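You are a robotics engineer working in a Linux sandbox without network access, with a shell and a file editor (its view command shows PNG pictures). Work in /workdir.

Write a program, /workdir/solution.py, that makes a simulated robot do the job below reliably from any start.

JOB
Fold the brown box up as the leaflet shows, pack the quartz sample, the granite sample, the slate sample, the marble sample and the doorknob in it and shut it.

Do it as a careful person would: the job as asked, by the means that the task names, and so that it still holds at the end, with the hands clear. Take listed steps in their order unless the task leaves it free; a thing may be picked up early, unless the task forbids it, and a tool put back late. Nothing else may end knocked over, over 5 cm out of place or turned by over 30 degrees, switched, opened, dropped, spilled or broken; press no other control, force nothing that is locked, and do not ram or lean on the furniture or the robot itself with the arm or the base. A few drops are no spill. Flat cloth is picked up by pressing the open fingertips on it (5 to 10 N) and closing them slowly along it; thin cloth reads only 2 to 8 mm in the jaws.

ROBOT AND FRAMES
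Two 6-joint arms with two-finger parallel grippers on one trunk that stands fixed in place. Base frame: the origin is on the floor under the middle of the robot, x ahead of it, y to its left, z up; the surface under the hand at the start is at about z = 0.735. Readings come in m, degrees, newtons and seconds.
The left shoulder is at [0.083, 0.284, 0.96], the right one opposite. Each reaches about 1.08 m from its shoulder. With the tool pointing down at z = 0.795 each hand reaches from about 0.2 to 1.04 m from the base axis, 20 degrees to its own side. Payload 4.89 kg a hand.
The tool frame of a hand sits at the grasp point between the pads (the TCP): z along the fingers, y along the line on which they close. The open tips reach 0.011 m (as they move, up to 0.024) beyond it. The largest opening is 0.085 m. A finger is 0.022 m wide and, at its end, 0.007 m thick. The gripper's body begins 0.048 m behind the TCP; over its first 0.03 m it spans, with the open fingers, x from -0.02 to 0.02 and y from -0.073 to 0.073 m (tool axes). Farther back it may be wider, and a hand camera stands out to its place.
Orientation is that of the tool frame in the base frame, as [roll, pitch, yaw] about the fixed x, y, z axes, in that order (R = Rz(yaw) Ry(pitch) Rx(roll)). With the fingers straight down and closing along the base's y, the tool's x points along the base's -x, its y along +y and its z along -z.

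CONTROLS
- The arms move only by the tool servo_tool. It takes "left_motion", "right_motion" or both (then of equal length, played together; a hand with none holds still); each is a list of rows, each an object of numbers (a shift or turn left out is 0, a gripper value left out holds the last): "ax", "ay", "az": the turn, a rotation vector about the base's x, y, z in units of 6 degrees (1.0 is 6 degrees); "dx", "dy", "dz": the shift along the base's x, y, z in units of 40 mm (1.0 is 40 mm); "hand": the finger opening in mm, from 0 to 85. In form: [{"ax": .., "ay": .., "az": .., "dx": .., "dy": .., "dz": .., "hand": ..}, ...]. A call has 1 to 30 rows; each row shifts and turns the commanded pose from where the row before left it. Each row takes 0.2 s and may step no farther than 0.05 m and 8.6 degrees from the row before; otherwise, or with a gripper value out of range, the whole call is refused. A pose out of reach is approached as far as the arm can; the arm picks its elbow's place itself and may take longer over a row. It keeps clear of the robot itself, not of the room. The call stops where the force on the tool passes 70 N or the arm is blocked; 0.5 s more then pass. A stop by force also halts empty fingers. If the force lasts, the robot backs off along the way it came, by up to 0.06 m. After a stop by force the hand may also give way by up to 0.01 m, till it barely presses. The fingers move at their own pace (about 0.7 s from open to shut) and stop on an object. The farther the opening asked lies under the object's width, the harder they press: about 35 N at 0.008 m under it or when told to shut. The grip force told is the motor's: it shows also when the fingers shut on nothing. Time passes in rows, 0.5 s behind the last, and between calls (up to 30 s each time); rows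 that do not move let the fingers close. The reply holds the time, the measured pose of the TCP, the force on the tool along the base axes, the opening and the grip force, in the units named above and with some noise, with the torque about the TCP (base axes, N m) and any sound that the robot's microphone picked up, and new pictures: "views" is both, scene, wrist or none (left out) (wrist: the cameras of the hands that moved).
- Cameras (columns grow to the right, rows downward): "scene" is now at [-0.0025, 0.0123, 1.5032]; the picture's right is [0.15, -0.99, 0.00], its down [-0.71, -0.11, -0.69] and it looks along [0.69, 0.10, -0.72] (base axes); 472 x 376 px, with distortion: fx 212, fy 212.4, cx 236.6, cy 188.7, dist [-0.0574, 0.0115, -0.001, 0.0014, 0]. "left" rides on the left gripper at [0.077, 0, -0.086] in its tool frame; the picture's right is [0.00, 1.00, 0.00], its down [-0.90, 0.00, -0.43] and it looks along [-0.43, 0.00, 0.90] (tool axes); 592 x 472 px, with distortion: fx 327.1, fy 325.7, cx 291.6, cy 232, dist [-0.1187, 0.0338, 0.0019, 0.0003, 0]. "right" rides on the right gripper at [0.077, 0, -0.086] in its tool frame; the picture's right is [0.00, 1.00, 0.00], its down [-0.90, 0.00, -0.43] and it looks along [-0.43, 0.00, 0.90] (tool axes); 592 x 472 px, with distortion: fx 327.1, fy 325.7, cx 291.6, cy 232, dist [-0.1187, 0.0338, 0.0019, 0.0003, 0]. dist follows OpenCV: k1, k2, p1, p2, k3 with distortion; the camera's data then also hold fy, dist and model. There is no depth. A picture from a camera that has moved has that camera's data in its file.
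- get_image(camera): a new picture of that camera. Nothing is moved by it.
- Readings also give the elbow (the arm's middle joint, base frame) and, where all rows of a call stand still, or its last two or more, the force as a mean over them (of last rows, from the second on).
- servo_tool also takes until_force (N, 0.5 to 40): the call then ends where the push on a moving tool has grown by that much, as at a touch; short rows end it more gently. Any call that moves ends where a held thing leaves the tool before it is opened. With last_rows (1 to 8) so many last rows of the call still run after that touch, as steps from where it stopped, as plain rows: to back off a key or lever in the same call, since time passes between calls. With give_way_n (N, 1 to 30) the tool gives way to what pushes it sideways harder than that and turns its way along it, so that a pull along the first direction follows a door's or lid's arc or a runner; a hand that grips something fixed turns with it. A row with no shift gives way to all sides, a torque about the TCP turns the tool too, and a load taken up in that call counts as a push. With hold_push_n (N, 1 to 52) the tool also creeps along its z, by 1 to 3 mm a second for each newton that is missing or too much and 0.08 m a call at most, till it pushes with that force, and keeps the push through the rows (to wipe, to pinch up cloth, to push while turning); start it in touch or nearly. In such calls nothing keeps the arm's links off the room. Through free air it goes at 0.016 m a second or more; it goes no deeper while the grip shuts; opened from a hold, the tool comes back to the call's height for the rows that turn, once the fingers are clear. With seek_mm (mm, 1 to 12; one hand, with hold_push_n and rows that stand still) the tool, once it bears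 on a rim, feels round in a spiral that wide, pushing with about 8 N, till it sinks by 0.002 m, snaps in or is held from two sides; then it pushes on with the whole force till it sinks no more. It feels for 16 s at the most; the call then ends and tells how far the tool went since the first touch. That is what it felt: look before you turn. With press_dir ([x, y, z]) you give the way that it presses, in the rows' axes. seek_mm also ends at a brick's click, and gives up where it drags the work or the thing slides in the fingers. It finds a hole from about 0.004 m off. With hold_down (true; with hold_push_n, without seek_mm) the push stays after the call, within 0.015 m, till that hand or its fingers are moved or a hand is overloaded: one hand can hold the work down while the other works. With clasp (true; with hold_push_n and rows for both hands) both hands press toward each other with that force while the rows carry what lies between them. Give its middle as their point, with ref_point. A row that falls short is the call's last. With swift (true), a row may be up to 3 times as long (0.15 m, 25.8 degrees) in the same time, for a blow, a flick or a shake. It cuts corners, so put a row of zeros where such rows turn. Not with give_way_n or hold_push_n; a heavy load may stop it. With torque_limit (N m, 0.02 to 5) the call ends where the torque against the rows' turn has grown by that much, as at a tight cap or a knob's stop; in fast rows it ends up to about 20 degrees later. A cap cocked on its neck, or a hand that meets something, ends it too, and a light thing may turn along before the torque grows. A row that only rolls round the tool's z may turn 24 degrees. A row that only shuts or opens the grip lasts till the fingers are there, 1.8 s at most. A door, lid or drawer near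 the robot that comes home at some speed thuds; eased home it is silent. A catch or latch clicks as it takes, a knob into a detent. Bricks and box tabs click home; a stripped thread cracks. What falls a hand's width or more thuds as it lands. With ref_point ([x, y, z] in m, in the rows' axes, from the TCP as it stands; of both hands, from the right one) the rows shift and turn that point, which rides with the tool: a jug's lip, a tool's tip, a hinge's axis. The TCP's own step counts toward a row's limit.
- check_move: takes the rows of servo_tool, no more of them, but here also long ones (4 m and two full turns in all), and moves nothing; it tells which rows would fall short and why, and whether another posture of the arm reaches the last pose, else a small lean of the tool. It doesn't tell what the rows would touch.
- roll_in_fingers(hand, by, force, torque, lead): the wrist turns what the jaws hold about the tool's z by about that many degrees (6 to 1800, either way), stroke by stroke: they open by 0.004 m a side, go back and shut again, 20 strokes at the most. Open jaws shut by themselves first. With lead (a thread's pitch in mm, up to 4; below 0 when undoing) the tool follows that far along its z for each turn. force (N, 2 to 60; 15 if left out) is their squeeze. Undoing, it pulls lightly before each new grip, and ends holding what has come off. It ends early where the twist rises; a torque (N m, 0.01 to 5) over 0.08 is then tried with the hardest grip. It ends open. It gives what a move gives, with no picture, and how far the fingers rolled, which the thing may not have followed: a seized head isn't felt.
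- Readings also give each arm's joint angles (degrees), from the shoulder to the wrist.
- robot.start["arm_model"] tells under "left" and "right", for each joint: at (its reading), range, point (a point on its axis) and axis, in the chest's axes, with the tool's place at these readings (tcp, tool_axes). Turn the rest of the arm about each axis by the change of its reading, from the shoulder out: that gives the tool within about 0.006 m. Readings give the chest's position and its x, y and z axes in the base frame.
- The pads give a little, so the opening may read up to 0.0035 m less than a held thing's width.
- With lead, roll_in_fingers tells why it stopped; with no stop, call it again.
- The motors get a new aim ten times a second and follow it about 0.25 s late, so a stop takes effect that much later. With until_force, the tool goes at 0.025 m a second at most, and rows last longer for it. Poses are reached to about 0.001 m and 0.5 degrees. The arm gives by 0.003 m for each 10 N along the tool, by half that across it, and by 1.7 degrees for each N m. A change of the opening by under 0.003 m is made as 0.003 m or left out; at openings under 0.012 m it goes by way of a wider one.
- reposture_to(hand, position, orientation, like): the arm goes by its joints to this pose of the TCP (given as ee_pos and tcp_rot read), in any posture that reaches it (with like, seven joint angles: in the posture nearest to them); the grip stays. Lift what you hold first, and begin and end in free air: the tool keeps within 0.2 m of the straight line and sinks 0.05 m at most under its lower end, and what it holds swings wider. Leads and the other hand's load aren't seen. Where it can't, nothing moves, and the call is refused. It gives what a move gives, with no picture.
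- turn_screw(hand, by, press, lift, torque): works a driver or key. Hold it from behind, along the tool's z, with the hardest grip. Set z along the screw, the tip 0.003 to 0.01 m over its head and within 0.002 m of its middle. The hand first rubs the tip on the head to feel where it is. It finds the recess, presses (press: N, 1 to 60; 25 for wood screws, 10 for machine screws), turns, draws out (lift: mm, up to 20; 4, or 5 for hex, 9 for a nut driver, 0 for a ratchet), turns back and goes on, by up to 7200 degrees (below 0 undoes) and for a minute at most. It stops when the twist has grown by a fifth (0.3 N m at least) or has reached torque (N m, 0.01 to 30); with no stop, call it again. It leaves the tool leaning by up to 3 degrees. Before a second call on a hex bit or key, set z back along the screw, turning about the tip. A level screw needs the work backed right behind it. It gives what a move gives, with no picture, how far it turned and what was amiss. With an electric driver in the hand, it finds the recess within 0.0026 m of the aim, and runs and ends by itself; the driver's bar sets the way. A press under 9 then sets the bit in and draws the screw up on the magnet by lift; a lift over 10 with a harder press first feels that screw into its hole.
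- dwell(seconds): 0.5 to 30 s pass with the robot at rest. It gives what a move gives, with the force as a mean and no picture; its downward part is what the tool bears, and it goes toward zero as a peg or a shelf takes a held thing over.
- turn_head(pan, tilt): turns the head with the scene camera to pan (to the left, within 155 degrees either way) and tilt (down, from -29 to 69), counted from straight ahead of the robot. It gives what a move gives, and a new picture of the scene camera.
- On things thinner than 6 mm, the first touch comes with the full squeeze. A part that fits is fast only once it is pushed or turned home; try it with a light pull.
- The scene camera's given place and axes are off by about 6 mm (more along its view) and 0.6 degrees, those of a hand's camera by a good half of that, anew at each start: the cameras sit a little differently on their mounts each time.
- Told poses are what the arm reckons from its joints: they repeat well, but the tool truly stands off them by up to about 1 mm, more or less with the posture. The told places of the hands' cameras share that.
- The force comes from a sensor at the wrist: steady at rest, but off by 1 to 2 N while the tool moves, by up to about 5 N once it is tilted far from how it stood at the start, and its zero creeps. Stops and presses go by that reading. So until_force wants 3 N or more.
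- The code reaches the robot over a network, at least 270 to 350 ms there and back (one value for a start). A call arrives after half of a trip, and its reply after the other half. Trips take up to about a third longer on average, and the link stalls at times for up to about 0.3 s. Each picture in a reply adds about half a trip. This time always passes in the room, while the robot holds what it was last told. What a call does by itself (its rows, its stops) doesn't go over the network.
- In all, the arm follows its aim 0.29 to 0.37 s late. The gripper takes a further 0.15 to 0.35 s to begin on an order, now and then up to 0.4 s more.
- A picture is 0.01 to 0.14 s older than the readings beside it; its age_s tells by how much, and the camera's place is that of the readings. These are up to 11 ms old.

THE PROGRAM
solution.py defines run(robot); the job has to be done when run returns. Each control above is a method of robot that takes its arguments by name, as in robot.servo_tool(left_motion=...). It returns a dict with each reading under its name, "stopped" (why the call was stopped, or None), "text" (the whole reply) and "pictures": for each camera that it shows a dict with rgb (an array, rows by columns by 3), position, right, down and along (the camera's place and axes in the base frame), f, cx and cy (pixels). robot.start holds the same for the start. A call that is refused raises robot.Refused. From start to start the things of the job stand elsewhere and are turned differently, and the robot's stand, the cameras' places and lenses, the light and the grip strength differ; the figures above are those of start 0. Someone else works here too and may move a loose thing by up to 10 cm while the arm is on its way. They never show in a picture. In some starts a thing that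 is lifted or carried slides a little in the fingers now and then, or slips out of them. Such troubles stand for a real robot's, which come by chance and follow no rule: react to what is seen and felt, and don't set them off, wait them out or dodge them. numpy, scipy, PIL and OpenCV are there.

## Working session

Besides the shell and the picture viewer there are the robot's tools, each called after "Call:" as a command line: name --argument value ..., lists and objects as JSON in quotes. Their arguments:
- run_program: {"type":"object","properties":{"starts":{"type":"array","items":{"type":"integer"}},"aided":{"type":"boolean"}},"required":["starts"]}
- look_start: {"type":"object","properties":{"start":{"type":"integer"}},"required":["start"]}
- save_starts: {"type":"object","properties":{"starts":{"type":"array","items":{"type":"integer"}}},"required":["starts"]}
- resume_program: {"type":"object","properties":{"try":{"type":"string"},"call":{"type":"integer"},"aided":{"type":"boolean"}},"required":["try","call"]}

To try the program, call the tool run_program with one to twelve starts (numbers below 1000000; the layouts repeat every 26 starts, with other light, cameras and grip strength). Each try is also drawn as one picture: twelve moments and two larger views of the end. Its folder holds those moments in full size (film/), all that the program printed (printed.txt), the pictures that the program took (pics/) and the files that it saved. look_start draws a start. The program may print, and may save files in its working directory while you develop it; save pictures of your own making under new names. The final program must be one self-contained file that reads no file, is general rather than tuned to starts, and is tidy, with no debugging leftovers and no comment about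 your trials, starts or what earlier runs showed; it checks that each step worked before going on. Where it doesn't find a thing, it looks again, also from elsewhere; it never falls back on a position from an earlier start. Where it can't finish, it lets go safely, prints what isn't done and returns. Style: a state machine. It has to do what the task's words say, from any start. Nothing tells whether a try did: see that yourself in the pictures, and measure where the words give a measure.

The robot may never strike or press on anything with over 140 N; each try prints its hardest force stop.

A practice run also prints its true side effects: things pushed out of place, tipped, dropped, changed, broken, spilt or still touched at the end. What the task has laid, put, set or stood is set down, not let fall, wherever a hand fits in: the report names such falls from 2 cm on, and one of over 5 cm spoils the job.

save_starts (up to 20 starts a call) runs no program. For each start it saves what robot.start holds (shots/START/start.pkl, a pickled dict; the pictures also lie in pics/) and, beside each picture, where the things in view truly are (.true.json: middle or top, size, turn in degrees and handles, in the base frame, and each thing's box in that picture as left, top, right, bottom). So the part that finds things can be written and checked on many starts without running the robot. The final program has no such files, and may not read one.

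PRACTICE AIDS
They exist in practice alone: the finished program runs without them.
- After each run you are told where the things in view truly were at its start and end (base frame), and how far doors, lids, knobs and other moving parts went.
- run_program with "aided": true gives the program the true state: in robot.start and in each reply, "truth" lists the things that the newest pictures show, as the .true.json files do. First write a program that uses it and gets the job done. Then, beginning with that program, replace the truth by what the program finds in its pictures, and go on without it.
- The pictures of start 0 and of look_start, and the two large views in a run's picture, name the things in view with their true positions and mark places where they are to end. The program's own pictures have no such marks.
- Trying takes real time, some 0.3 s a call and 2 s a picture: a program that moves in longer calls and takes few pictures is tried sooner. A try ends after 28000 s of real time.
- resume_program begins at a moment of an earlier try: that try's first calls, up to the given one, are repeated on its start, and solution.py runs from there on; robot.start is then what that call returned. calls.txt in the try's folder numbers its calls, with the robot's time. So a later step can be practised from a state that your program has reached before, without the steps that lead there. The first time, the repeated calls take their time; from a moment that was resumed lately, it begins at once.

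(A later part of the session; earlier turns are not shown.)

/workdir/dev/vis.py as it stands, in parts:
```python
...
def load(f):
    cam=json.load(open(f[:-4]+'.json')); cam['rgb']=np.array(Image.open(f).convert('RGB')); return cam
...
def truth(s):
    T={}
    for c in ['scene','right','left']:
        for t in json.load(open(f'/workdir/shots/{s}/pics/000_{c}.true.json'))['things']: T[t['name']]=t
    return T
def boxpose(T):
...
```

Call:
run_program --starts '[0]' --aided true

```text
start 0: the program ran to its end; ended at 83 s after 26 calls; force stops 0; side effects: sample box is still touched; picture: runs/015_start0/film.png
truly, at the start (base frame, m): brown box middle [0.674, 0.248, 0.736], turned -3.0 degrees; quartz sample middle [0.67, -0.091, 0.753], turned -90.0 degrees; brown box inside top [0.674, 0.25, 0.738], turned -3.0 degrees; granite sample middle [0.67, -0.023, 0.753], turned -90.0 degrees; slate sample middle [0.756, -0.091, 0.753], turned -90.0 degrees; marble sample middle [0.756, -0.023, 0.753], turned -90.0 degrees; doorknob middle [0.832, -0.057, 0.754], turned -90.0 degrees; brown box back wall middle [0.68, 0.354, 0.736], turned to -0.0 degrees (shut 90.0, open 0.0); brown box left back ear middle [0.58, 0.359, 0.736], turned to 0.0 degrees (shut 90.0, open 0.0); brown box lid middle [0.687, 0.454, 0.736], turned to 0.0 degrees (shut 90.0, open 0.0); brown box left lid wing middle [0.596, 0.463, 0.736], turned to 0.0 degrees (shut 90.0, open 0.0); brown box right back ear middle [0.781, 0.347, 0.736], turned to 0.0 degrees (shut 90.0, open 0.0); brown box right lid wing middle [0.777, 0.452, 0.736], turned to 0.0 degrees (shut 90.0, open 0.0); brown box left side middle [0.574, 0.254, 0.736], turned to -0.0 degrees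 (shut 90.0, open 0.0); brown box lid flap middle [0.692, 0.55, 0.736], turned to 0.0 degrees (shut 90.0, open 0.0); blue swatch board middle [0.75, -0.057, 0.739], turned -90.0 degrees
truly, at the end (base frame, m): brown box middle [0.675, 0.249, 0.736], turned -4.0 degrees; brown box inside top [0.676, 0.251, 0.738], turned -4.0 degrees; granite sample middle [0.67, -0.023, 0.753], turned -90.0 degrees; slate sample middle [0.756, -0.091, 0.753], turned -90.0 degrees; marble sample middle [0.756, -0.023, 0.753], turned -90.0 degrees; doorknob middle [0.832, -0.057, 0.754], turned -90.0 degrees; brown box back wall middle [0.682, 0.355, 0.736], turned to 0.0 degrees (shut 90.0, open 0.0); brown box right front ear middle [0.73, 0.157, 0.769], turned to 69.8 degrees (shut 90.0, open 0.0); brown box right back ear middle [0.768, 0.349, 0.759], turned to 0.0 degrees (shut 90.0, open 0.0); brown box right side middle [0.761, 0.244, 0.759], turned to 67.7 degrees (shut 90.0, open 0.0); brown box front wall middle [0.669, 0.144, 0.737], turned to -0.0 degrees (shut 90.0, open 0.0); brown box wall top middle [0.667, 0.116, 0.737], turned to -0.0 degrees (shut 90.0, open 0.0); brown box left back ear middle [0.582, 0.361, 0.737], turned to 0.0 degrees (shut 90.0, open 0.0); brown box inner wall middle [0.665, 0.089, 0.737], turned to -0.0 degrees (shut 90.0, open 0.0); brown box left side middle [0.575, 0.256, 0.737], turned to 0.0 degrees (shut 90.0, open 0.0); brown box lid middle [0.689, 0.455, 0.736], turned to -0.0 degrees (shut 90.0, open 0.0)
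truly, parts that move: brown box back wall turns from 90 (shut) to 0 (open) degrees: -0 at the start, -0 to -0 on the way, 0 at the end; brown box left back ear turns from 90 (shut) to 0 (open) degrees: 0 at the start, 0 to 0 on the way, 0 at the end; brown box lid turns from 90 (shut) to 0 (open) degrees: 0 at the start, 0 to 0 on the way, -0 at the end; brown box left lid wing turns from 90 (shut) to 0 (open) degrees: 0 at the start, 0 to 0 on the way, 0 at the end; brown box right back ear turns from 90 (shut) to 0 (open) degrees: 0 at the start, 0 to 0 on the way, 0 at the end; brown box right lid wing turns from 90 (shut) to 0 (open) degrees: 0 at the start, 0 to 0 on the way, 0 at the end; brown box left side turns from 90 (shut) to 0 (open) degrees: -0 at the start, -0 to 0.5 on the way, 0 at the end; brown box lid flap turns from 90 (shut) to 0 (open) degrees: 0 at the start, 0 to 0 on the way, 0 at the end
box [674. 248. 735.] -3.4
#2 press R[-20.2  -9.3   5.1] f[-5.1 -3.3 31.1] w0.0 |  box=[0. 0. 1.] y-3.0 t0
#4 first L[85.9 14.9 37.2] f[-0.4 -1.1 -1. ] w40.9 | Rs=9 box=[-0.1  1.   1. ] y-3.0 t0
#5 back L[109.4  15.    7.1] f[-0.7 -1.5 -0.1] w40.9 | Rs=9 box=[-0.1  1.   1. ] y-3.0 t0
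#6 over L[37.6 15.5 36.8] f[ 1.7 -0.7  3.5] w41.2 | Rs=122 box=[-0.1  1.   1. ] y-3.0 t0
#7 dwell L[37.3 15.6 36.5] f[ 1.1 -0.5  3.6] w40.9 | Rs=122 box=[-0.1  1.   1. ] y-3.0 t0
#8 off L[99.2 15.3 73.3] f[-0.1 -1.1 -0.7] w40.9 | Rs=70 box=[-0.1  1.   1. ] y-3.0 t0
#12 press L[ 9.4 40.2  3.8] f[-6.5 -2.2 29.9] w0.0 | Rs=70 box=[0.9 1.1 1. ] y-4.0 t0
#14 first R[-88.7 -20.1  42.7] f[-0.6 -0.   0.6] w40.0 | Rs=70 box=[0.9 1.1 1. ] y-4.0 t0
#15 back R[-112.   -19.4   11.4] f[0.2 0.1 1.5] w40.0 | Rs=70 box=[0.9 1.1 1. ] y-4.0 t0
#16 over R[-37.7 -19.8  39.5] f[-0.4  0.3  1.7] w40.0 | Rs=70 box=[0.9 1.1 1. ] y-4.0 t0
#17 dwell R[-37.7 -19.8  39.5] f[-0.5  0.2  1.9] w40.0 | Rs=70 box=[0.9 1.1 1. ] y-4.0 t0
#18 off R[-101.7  -20.    78.7] f[-0.1  0.4  0.9] w40.0 | Rs=70 box=[0.9 1.1 1. ] y-4.0 t0
#19 pic scene Rs=70 box=[0.9 1.1 1. ] y-4.0 t0
#21 ear R[-45.5 -56.8  24.2] f[-0.1 -0.2  0. ] w0.0 | Rs=70 box=[0.9 1.1 1. ] y-4.0 t0
#22 off R[-44.7 -95.9  74.2] f[0.2 0.  0.2] w0.0 | Rs=70 box=[0.9 1.1 1. ] y-4.0 t0
#24 ear R[ 44.4 -57.1  24.1] f[ 0.8 -1.  -0.4] w0.0 | Rs=70 Rfe=134 box=[0.9 1.1 1. ] y-4.0 t0
#25 off R[ 44.6 -95.7  74.2] f[-0.1  0.3 -0.6] w0.0 | Rs=68 Rfe=70 box=[0.9 1.1 1. ] y-4.0 t0
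#26 pic right Rs=68 Rfe=70 box=[0.9 1.1 1. ] y-4.0 t0
```

```bash
cd /workdir; ls runs/015_start0/pics; python3 -c "
from PIL import Image
import glob
a=Image.open(sorted(glob.glob('runs/015_start0/pics/*right.png'))[-1]).convert('RGB')
b=Image.open('shots/1/pics/000_left.png').convert('RGB').crop((110,270,210,370)).resize((472,472),Image.BICUBIC).point(lambda v:min(255,v*2))
c=a.crop((256,200,336,280)).resize((472,472),Image.BICUBIC).point(lambda v:min(255,v*2))
W=Image.new('RGB',(592+944,472)); W.paste(a,(0,0)); W.paste(b,(592,0)); W.paste(c,(592+472,0)); W.save('dev/t.png')
"
```

```text
000_left.json
000_left.png
000_right.json
000_right.png
000_scene.json
000_scene.png
028_scene.json
028_scene.png
037_right.json
037_right.png
```

View /workdir/dev/t.png

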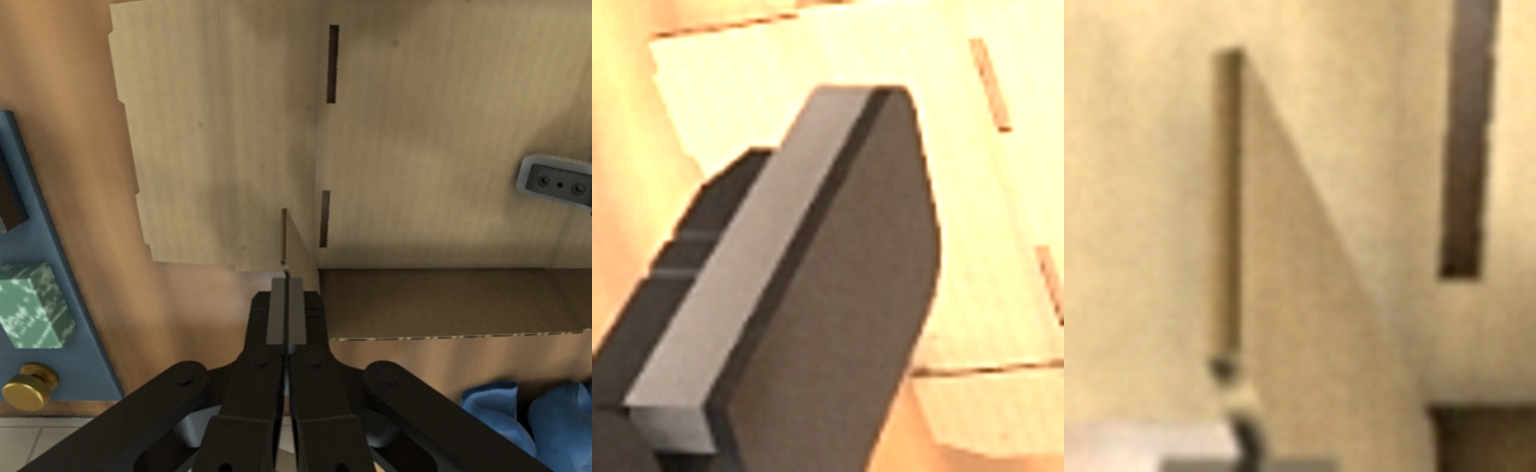

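```bash
cd /workdir; echo ------; cat dev/lib.py; echo -----; cat dev/mk.sh; ls dev runs
```

```text
------
import numpy as np, time, json, pickle
from scipy.spatial.transform import Rotation as Rot
from PIL import Image
np.set_printoptions(suppress=True,precision=1,linewidth=200)
HANDS=('left','right')
def Rm(rpy): return Rot.from_euler('xyz',rpy,degrees=True).as_matrix()
def rot(ax,deg):
    ax=np.array(ax,float); return Rot.from_rotvec(ax/np.linalg.norm(ax)*np.radians(deg)).as_matrix()
X,Y,Z=np.eye(3)
def frame(z,y):
    z=np.array(z,float); z/=np.linalg.norm(z); y=np.array(y,float); y-=z*(y@z); y/=np.linalg.norm(y)
    return np.column_stack([np.cross(y,z),y,z])
DOWN=frame([0,0,-1],[0,1,0])
def tiplen(w): return 11+np.sqrt(57.5**2-(37-(85-w)/2)**2)-44
SHORT={'left side':'Ls','right side':'Rs','left front ear':'Lfe','right front ear':'Rfe','front wall':'F','wall top':'T','inner wall':'I','left back ear':'Lbe','right back ear':'Rbe','back wall':'B','lid':'lid','left lid wing':'Lw','right lid wing':'Rw','lid flap':'fl'}
class B:
    """box-frame mm helper; poses are (tip point, R) in box frame, z=0 table"""
    def __init__(s,robot):
        s.r=robot; s.last=robot.start; s.n=0
        s.cmd={h:s.meas(h) for h in HANDS}
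        s.w={h:min(85,s.last[h+'_opening']*1000) for h in HANDS}
        s.T={}; s.upd(); s.setbox()
    def meas(s,h): return (np.array(s.last[h+'_ee_pos'])*1000,Rm(s.last[h+'_tcp_rot']))
    def upd(s):
        s.new={t['name']:t for t in s.last.get('truth',[])}; s.T.update(s.new)
    def setbox(s):
        t=s.T['brown box']; c=np.array(t['centre'])*1000; ys=[]
        for k in ['back wall','front wall']:
            if 'brown box '+k in s.new:
                d=np.array(s.new['brown box '+k]['pivot'])*1000-c
                if k[0]=='f': d=-d
                ys.append(np.degrees(np.arctan2(-d[0],d[1])))
        for k in ['left side','right side']:
            if 'brown box '+k in s.new:
                d=np.array(s.new['brown box '+k]['pivot'])*1000-c
                if k[0]=='l': d=-d
                ys.append(np.degrees(np.arctan2(d[1],d[0])))
        s.yaw=np.mean(ys+[t['yaw']]); s.O=np.array([c[0],c[1],735.]); s.Q=rot(Z,s.yaw)
        print('box',s.O,round(s.yaw,1))
    def ang(s):
        t=s.T['brown box']
        return ' '.join(f"{v}={s.new['brown box '+k]['now']:.0f}" for k,v in SHORT.items() if 'brown box '+k in s.new and abs(s.new['brown box '+k]['now'])>0.7)+f" box={(np.array(t['centre'])*1000-s.O)@s.Q} y{t['yaw']} t{t['tilt']}"
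    def tcp(s,p,R,w):
        Rw=s.Q@R; return s.O+s.Q@np.array(p,float)-Rw[:,2]*tiplen(w),Rw
    def tip(s,h,cmd=False):
        p,R=s.cmd[h] if cmd else s.meas(h)
        w=s.w[h] if cmd else s.last[h+'_opening']*1000
        return (p+R[:,2]*tiplen(min(w,85))-s.O)@s.Q, s.Q.T@R
    def rows(s,h,path,step,astep):
        out=[]; p0,R0=s.cmd[h]; w0=s.w[h]
        for wp in path:
            p,R=wp[0],wp[1]; w=wp[2] if len(wp)>2 else w0
            p,R=s.tcp(p,R,w)
            rv=Rot.from_matrix(R@R0.T).as_rotvec(degrees=True)
            out.append((p-p0,rv,w,w!=w0,int(max(1,np.ceil(np.linalg.norm(p-p0)/step),np.ceil(np.linalg.norm(rv)/astep)))))
            p0,R0,w0=p,R,w
        return out,(p0,R0),w0
    def move(s,left=None,right=None,step=35,astep=8,views=None,tag='',still=0,**k):
        P={h:p for h,p in (('left',left),('right',right)) if p is not None}
        seg={h:s.rows(h,p,step,astep) for h,p in P.items()}
        n=[max(seg[h][0][i][4] for h in P) for i in range(len(next(iter(P.values()))))]
        M={}
        for h in P:
            M[h]=[]
            for (d,rv,w,ch,_),m in zip(seg[h][0],n):
                d=d/m/40; a=rv/m/6
                for j in range(m):
                    row=dict(dx=d[0],dy=d[1],dz=d[2],ax=a[0],ay=a[1],az=a[2])
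                    if ch and j==0: row['hand']=float(w)
                    M[h].append(row)
            M[h]+=[dict(dx=0.)]*still
        N=sum(n)+still
        for i in range(0,N,30):
            kw={h+'_motion':M[h][i:i+30] for h in P}; kw.update(k)
            if views and i+30>=N: kw['views']=views
            s.last=s.r.servo_tool(**kw); s.n+=1
            if s.last['stopped']: break
        for h in P:
            s.cmd[h]=seg[h][1]; s.w[h]=seg[h][2]
            if s.last['stopped'] or 'hold_push_n' in k or 'give_way_n' in k: s.cmd[h]=s.meas(h)
        s.upd(); s.rep(tag,P)
        return s.last
    def rep(s,tag,P=HANDS):
        extra=[l for l in s.last['text'].split('\n') if not any(l.startswith(x) for x in ('clock','left_','right_','chest','head','left joints','right joints','truth','pictures'))]
        if tag not in ("","hover","lift"): print(f'#{s.n} {tag}',*[f"{h[0].upper()}{s.tip(h)[0]} f{np.array(s.last[h+'_ft_force'])@s.Q} w{s.last[h+'_opening']*1000:.1f}" for h in P],'|',s.ang(),*[e[:70] for e in extra])
    def pic(s,c):
        s.last=s.r.get_image(camera=c); s.n+=1; s.upd(); print(f'#{s.n} pic',c,s.ang())
def S(a): return np.sin(np.radians(a))
def C(a): return np.cos(np.radians(a))
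def press(b,h,n=20,rows=6):
    b.last=b.r.servo_tool(**{h+'_motion':[dict(dx=0.)]*rows},hold_push_n=n,hold_down=True,press_dir=[0,0,-1]); b.n+=1
    b.cmd[h]=b.meas(h); b.upd(); b.rep('press',[h])
def fing(p,R,w,s):
    """pose whose finger on tool side s (+-1 along tool y) has its sharp tip at p"""
    return (np.array(p,float)-R[:,1]*s*w/2,R,w)
def resync(b,h):
    b.cmd[h]=b.meas(h)
def lift(b,h,dz=25):
    p,R=b.tip(h); resync(b,h); b.move(**{h:[(p+[0,0,dz],R)]},tag='lift'); resync(b,h)
def hold(b,h,p,R,n=25,z=75):
    b.move(**{h:[([p[0],p[1],z],R,0),([p[0],p[1],8],R,0)]}); press(b,h,n)
def dwell(b,t,P=()):
    b.last=b.r.dwell(seconds=t); b.n+=1; b.upd(); b.rep('dwell',P)
def foldflap(b,h,H,out,L,al,ydir,top,wait,w=40):
    """H hinge point (u,v), out outward unit; finger on the outer side scoops"""
    H=np.array([H[0],H[1],0.]); out=np.array(out,float)
    R=frame(-Z*C(al)-out*S(al),out*ydir); s=ydir
    F=lambda r,z: fing(H+out*r+Z*z,R,w,s)
    mv=lambda p,**k: b.move(**{h:p},**k)
    mv([F(L+6,70),F(L+6,4)],tag='hover')
    mv([F(L+5,-0.7),F(L-3,-0.7)]+[F((L-4)*C(a)+1.5*S(a),0.3+(L-4)*S(a)-1*C(a)) for a in (6,12,20,30,40,50)],step=3.5,still=2,tag='first')
    d=12
    def at(a):
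        if a<90-al: return F(L*C(a)+1.5*S(a)-d*S(al),1.5+L*S(a)-1.5*C(a)-d*C(al))
        return F((L-d)*C(a)+1.5*S(a),1.5+(L-d)*S(a)-1.5*C(a))
    mv([F(L+5,L*S(50)+2),F(L+5,3)],step=15,tag='back')
    mv([at(a) for a in np.linspace(18,top,12)],step=10,still=2,tag='over')
    if wait: dwell(b,wait,[h])
    mv([at(a) for a in np.linspace(top,60,4)]+[F(L-5,70)],step=20,tag='off')
def foldear(b,h,su,sv,R,top,r=40,uh=82,z=24,wait=0):
    def at(a):
        e=np.array([-su*S(a),sv*C(a),0]); n=np.array([-su*C(a),-sv*S(a),0])
        sup=11*abs(n@R[:,0])+7*abs(n@R[:,1])
        return (np.array([su*uh,sv*78.3,z])+r*e-(1.5+sup)*n,R,0)
    p=at(-20)[0]
    b.move(**{h:[(p+[0,0,50],R,0),at(-20)]},tag='hover')
    b.move(**{h:[at(a) for a in np.linspace(-10,top,14)]},step=10,still=2+int(wait*5),tag='ear')
    p=at(top-60)[0]
    b.move(**{h:[at(top-20),at(top-40),at(top-60),(p+[0,0,50],R,0)]},step=20,tag='off')
-----
#!/bin/bash
cat /workdir/dev/lib.py - > /workdir/solution.py
dev:
geo.py
lib.py
lib0.py
m_left0.png
m_left1.png
m_left2.png
m_right0.png
m_right1.png
m_right2.png
m_scene0.png
m_scene1.png
m_scene2.png
mk.sh
summ.py
t.png
vis.py

runs:
002_start1
004_start0
005_start0
006_start0
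007_start0
008_start0
009_start0
010_start0
011_start0
012_start0
013_start0
014_start0
015_start0
```

```bash
cd /workdir; diff <(cat dev/lib.py) solution.py; cat dev/vis.py; cat dev/geo.py
```

```text
129a130,142
> def run(robot):
>     b=B(robot)
>     Rr=rot(X,40)@DOWN; Rl=rot(X,-35)@DOWN
>     hold(b,'right',[-20,-10],Rr,30)
>     foldflap(b,'left',[76.5,15],X,48,12,1,128,4)
>     lift(b,'right',50)
>     b.move(right=[([-140,-40,90],frame(-Z*C(25)+X*S(25),-X),40)],left=[([20,40,75],Rl,0)])
>     hold(b,'left',[10,40],Rl,30)
>     foldflap(b,'right',[-76.5,-20],-X,48,25,1,128,4)
>     b.pic('scene')
>     foldear(b,'right',-1,-1,DOWN,140)
>     foldear(b,'right',1,-1,DOWN,140)
>     b.pic('right')
import json,pickle,numpy as np,cv2
from PIL import Image
def proj(cam,P):
    P=np.asarray(P,float); d=P-np.asarray(cam['position'])
    z=d@np.asarray(cam['along']); z=np.where(z>1e-3,z,np.nan)
    x=d@np.asarray(cam['right'])/z; y=d@np.asarray(cam['down'])/z
    k1,k2,p1,p2,k3=cam['dist']; r2=x*x+y*y; g=1+r2*(k1+r2*(k2+r2*k3))
    xd=x*g+2*p1*x*y+p2*(r2+2*x*x); yd=y*g+p1*(r2+2*y*y)+2*p2*x*y
    return np.stack([cam['cx']+cam['f']*xd,cam['cy']+cam['fy']*yd],-1)
def load(f):
    cam=json.load(open(f[:-4]+'.json')); cam['rgb']=np.array(Image.open(f).convert('RGB')); return cam
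def rect(cam,c,yaw,ur,vr,res,z):
    # rows: u, cols: v
    u=np.arange(ur[0],ur[1],res); v=np.arange(vr[0],vr[1],res)
    U,V=np.meshgrid(u,v,indexing='ij'); co,si=np.cos(yaw),np.sin(yaw)
    P=np.stack([c[0]+co*U-si*V,c[1]+si*U+co*V,np.full_like(U,z)],-1)
    m=np.nan_to_num(proj(cam,P),nan=-9).astype(np.float32)
    return cv2.remap(cam['rgb'],m[...,0],m[...,1],cv2.INTER_CUBIC)
def truth(s):
    T={}
    for c in ['scene','right','left']:
        for t in json.load(open(f'/workdir/shots/{s}/pics/000_{c}.true.json'))['things']: T[t['name']]=t
    return T
def boxpose(T):
    c=np.array(T['brown box']['centre']); ys=[]
    for k in ['lid flap','lid','inner wall','back wall','front wall','wall top']:
        if 'brown box '+k in T:
            d=np.array(T['brown box '+k]['centre'])-c
            if d[1]<0: d=-d
            ys.append((np.arctan2(-d[0],d[1]),np.hypot(d[0],d[1])**2))
    return c,sum(a*w for a,w in ys)/sum(w for a,w in ys)
import json,pickle,numpy as np,collections
acc=collections.defaultdict(lambda: collections.defaultdict(list))
for s in range(26):
    T={}
    for c in ['scene','right','left']:
        for t in json.load(open(f'shots/{s}/pics/000_{c}.true.json'))['things']:
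            T[t['name']]=t
    b=T['brown box']; c=np.array(b['centre'])
    if c[2]>0.7365: continue
    # yaw from far parts
    ys=[]
    for k in ['lid flap','lid','inner wall','back wall','front wall','wall top']:
        if 'brown box '+k in T:
            d=np.array(T['brown box '+k]['centre'])-c
            if d[1]<0: d=-d
            ys.append((np.arctan2(-d[0],d[1]),np.hypot(d[0],d[1])**2))
    yaw=sum(a*w for a,w in ys)/sum(w for a,w in ys)
    R=np.array([[np.cos(yaw),-np.sin(yaw),0],[np.sin(yaw),np.cos(yaw),0],[0,0,1]])
    for k,t in T.items():
        if 'pivot' in t:
            acc[k]['c'].append((np.array(t['centre'])-c)@R*1000)
            acc[k]['p'].append((np.array(t['pivot'])-c)@R*1000)
            acc[k]['a'].append(np.array(t['axis'])@R)
            acc[k]['so'].append(t['shut_open'])
            if 'handles' in t: acc[k]['h'].append((np.array(t['handles'][0])-c)@R*1000)
np.set_printoptions(suppress=True,precision=1)
for k,v in acc.items(): print(k[10:],len(v['c']),{a:np.mean(b,0) for a,b in v.items()})
```

View /workdir/start0/pics/000_scene.png

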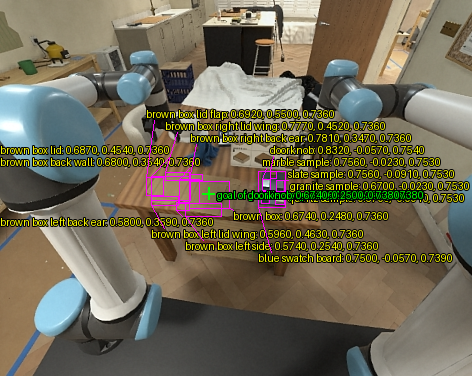

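```bash
cd /workdir; ls runs/015_start0 runs/015_start0/film runs/015_start0/pics; cat runs/015_start0/calls.txt | cut -c1-150; cat runs/015_start0/printed.txt | cut -c1-220
```

```text
runs/015_start0:
calls.txt
film
film.png
pics
printed.txt
solution.py

runs/015_start0/film:
00_0s.png
01_6s.png
02_17s.png
03_30s.png
04_35s.png
05_42s.png
06_48s.png
07_55s.png
08_62s.png
09_71s.png
10_80s.png
11_83s.png

runs/015_start0/pics:
000_left.json
000_left.png
000_right.json
000_right.png
000_scene.json
000_scene.png
028_scene.json
028_scene.png
037_right.json
037_right.png
1 4.1 s servo_tool
2 6.4 s servo_tool
3 10.4 s servo_tool
4 16.8 s servo_tool
5 18.9 s servo_tool
6 22.7 s servo_tool
7 27.6 s dwell
8 30.0 s servo_tool
9 31.5 s servo_tool
10 35.4 s servo_tool
11 38.0 s servo_tool
12 40.2 s servo_tool
13 42.1 s servo_tool
14 47.6 s servo_tool
15 50.6 s servo_tool
16 54.6 s servo_tool
17 59.5 s dwell
18 62.0 s servo_tool
19 62.3 s get_image
20 66.4 s servo_tool
21 70.8 s servo_tool
22 73.1 s servo_tool
23 75.5 s servo_tool
24 80.0 s servo_tool
25 82.2 s servo_tool
26 82.6 s get_image
box [674. 248. 735.] -3.4
#2 press R[-20.2  -9.3   5.1] f[-5.1 -3.3 31.1] w0.0 |  box=[0. 0. 1.] y-3.0 t0
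#4 first L[85.9 14.9 37.2] f[-0.4 -1.1 -1. ] w40.9 | Rs=9 box=[-0.1  1.   1. ] y-3.0 t0
#5 back L[109.4  15.    7.1] f[-0.7 -1.5 -0.1] w40.9 | Rs=9 box=[-0.1  1.   1. ] y-3.0 t0
#6 over L[37.6 15.5 36.8] f[ 1.7 -0.7  3.5] w41.2 | Rs=122 box=[-0.1  1.   1. ] y-3.0 t0
#7 dwell L[37.3 15.6 36.5] f[ 1.1 -0.5  3.6] w40.9 | Rs=122 box=[-0.1  1.   1. ] y-3.0 t0
#8 off L[99.2 15.3 73.3] f[-0.1 -1.1 -0.7] w40.9 | Rs=70 box=[-0.1  1.   1. ] y-3.0 t0
#12 press L[ 9.4 40.2  3.8] f[-6.5 -2.2 29.9] w0.0 | Rs=70 box=[0.9 1.1 1. ] y-4.0 t0
#14 first R[-88.7 -20.1  42.7] f[-0.6 -0.   0.6] w40.0 | Rs=70 box=[0.9 1.1 1. ] y-4.0 t0
#15 back R[-112.   -19.4   11.4] f[0.2 0.1 1.5] w40.0 | Rs=70 box=[0.9 1.1 1. ] y-4.0 t0
#16 over R[-37.7 -19.8  39.5] f[-0.4  0.3  1.7] w40.0 | Rs=70 box=[0.9 1.1 1. ] y-4.0 t0
#17 dwell R[-37.7 -19.8  39.5] f[-0.5  0.2  1.9] w40.0 | Rs=70 box=[0.9 1.1 1. ] y-4.0 t0
#18 off R[-101.7  -20.    78.7] f[-0.1  0.4  0.9] w40.0 | Rs=70 box=[0.9 1.1 1. ] y-4.0 t0
#19 pic scene Rs=70 box=[0.9 1.1 1. ] y-4.0 t0
#21 ear R[-45.5 -56.8  24.2] f[-0.1 -0.2  0. ] w0.0 | Rs=70 box=[0.9 1.1 1. ] y-4.0 t0
#22 off R[-44.7 -95.9  74.2] f[0.2 0.  0.2] w0.0 | Rs=70 box=[0.9 1.1 1. ] y-4.0 t0
#24 ear R[ 44.4 -57.1  24.1] f[ 0.8 -1.  -0.4] w0.0 | Rs=70 Rfe=134 box=[0.9 1.1 1. ] y-4.0 t0
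#25 off R[ 44.6 -95.7  74.2] f[-0.1  0.3 -0.6] w0.0 | Rs=68 Rfe=70 box=[0.9 1.1 1. ] y-4.0 t0
#26 pic right Rs=68 Rfe=70 box=[0.9 1.1 1. ] y-4.0 t0
```

View /workdir/runs/015_start0/film.png

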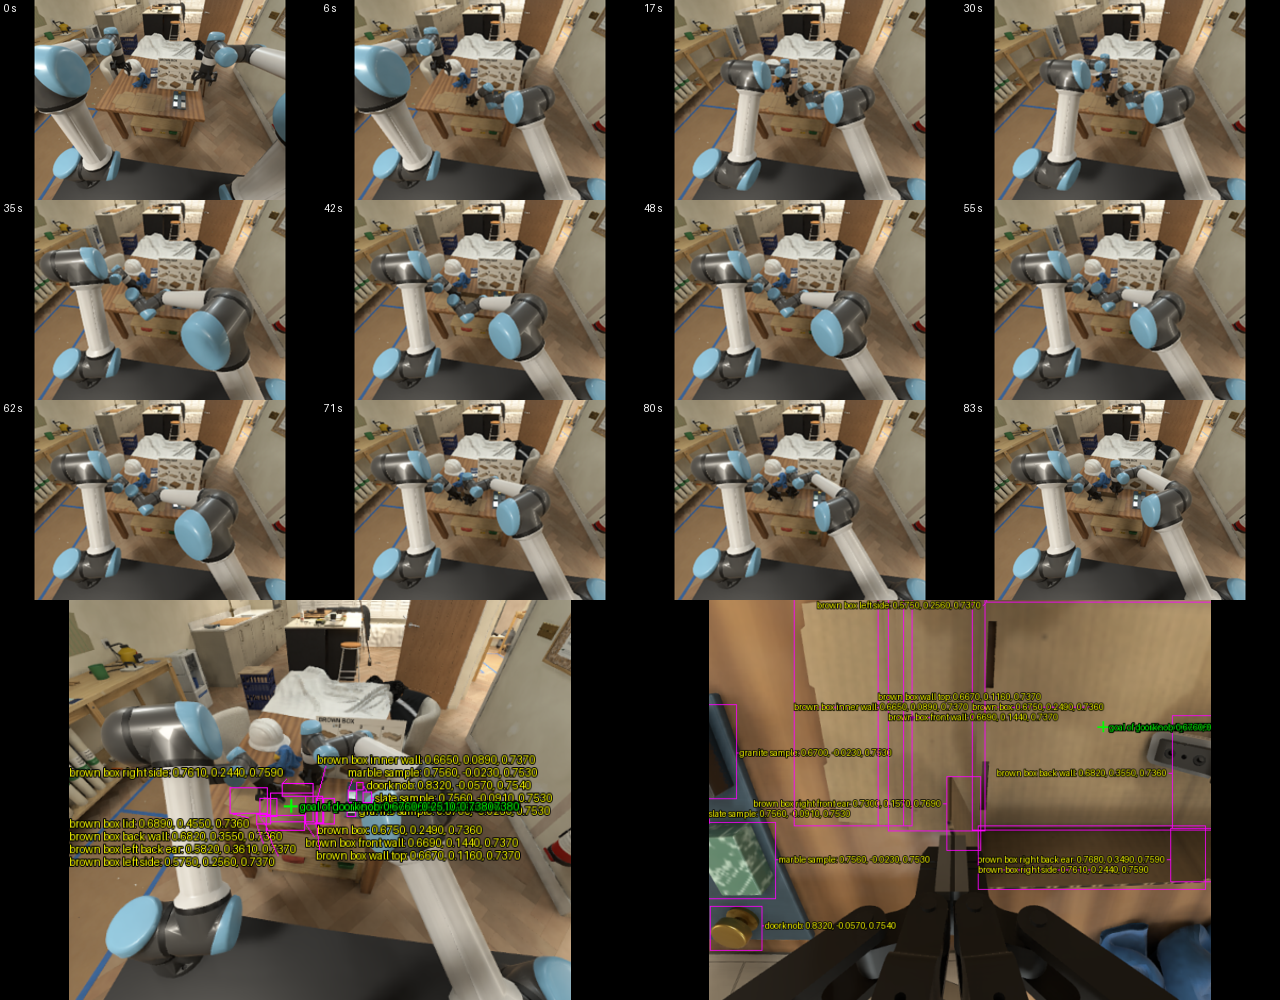

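View /workdir/runs/015_start0/pics/000_left.png

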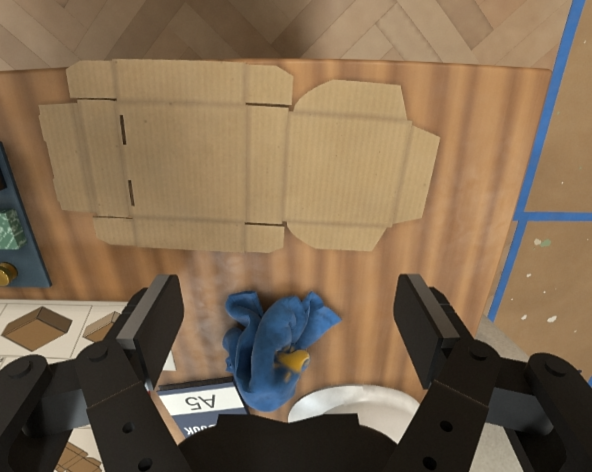

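```bash
cd /workdir; cat > /tmp/lay.py <<'E'
import sys; sys.path.insert(0,'dev')
from vis import *
for s in range(26):
    T=truth(s); c,y=boxpose(T); b=T['blue swatch board']
    oth=[f"{k[:10]}({v['centre'][0]:.2f},{v['centre'][1]:.2f})" for k,v in T.items() if not any(x in k for x in ('brown','sample','knob','swatch'))]
    print(s,f"box {c[0]:.3f} {c[1]:.3f} {np.degrees(y):.0f} board {b['centre'][0]:.3f} {b['centre'][1]:.3f} {b['yaw']}",*oth)
E
python3 /tmp/lay.py; python3 -c "import mujoco" ; python3 - <<'E'
import pickle
s=pickle.load(open('/workdir/shots/0/start.pkl','rb'))
print(s['arm_model']['right'])
E
```

```text
0 box 0.674 0.248 -3 board 0.750 -0.057 -90.0
1 box 0.756 0.144 7 board 0.796 -0.169 -91.0
2 box 0.729 0.227 24 board 0.800 -0.057 -90.0
3 box 0.744 0.085 -2 board 0.769 -0.216 -90.0
4 box 0.680 0.141 -3 board 0.733 -0.158 -88.0
5 box 0.794 0.190 -8 board 0.800 -0.107 -90.0
6 box 0.751 0.173 -10 board 0.747 -0.111 -92.0
{'at': [11.43, 13.07, 0.0, 88.53, 101.59, 89.95, 11.48], 'range': [[-170.0, 170.0], [-95.0, 112.0], [0.0, 0.0], [2.0, 164.0], [-66.0, 273.0], [-170.0, 170.0], [-175.0, 175.0]], 'point': [[0.06, -0.42, 0.0], [0.0327, -0.2847, 0.0], [0.0327, -0.2847, 0.0], [0.1528, -0.3941, 0.414], [0.5292, -0.318, 0.3351], [0.504, -0.1935, 0.3351], [0.602, -0.1736, 0.2351]], 'axis': [[0.0, 0.0, 1.0], [-0.1982, 0.9802, 0.0], [0.0, 0.0, 0.0], [-0.1982, 0.9802, 0.0], [0.1982, -0.9802, 0.0], [-0.9802, -0.1982, 0.0003], [-0.0004, 0.0007, -1.0]], 'slides': [False, False, False, False, False, False, False], 'tcp': [0.6019, -0.1735, 0.0931], 'tool_axes': [[-1.0, 0.0008, 0.0004], [0.0008, 1.0, 0.0007], [-0.0004, 0.0007, -1.0]]}Traceback (most recent call last):
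  File "/tmp/lay.py", line 4, in <module>
    T=truth(s); c,y=boxpose(T); b=T['blue swatch board']
                                  ~^^^^^^^^^^^^^^^^^^^^^
KeyError: 'blue swatch board'
```

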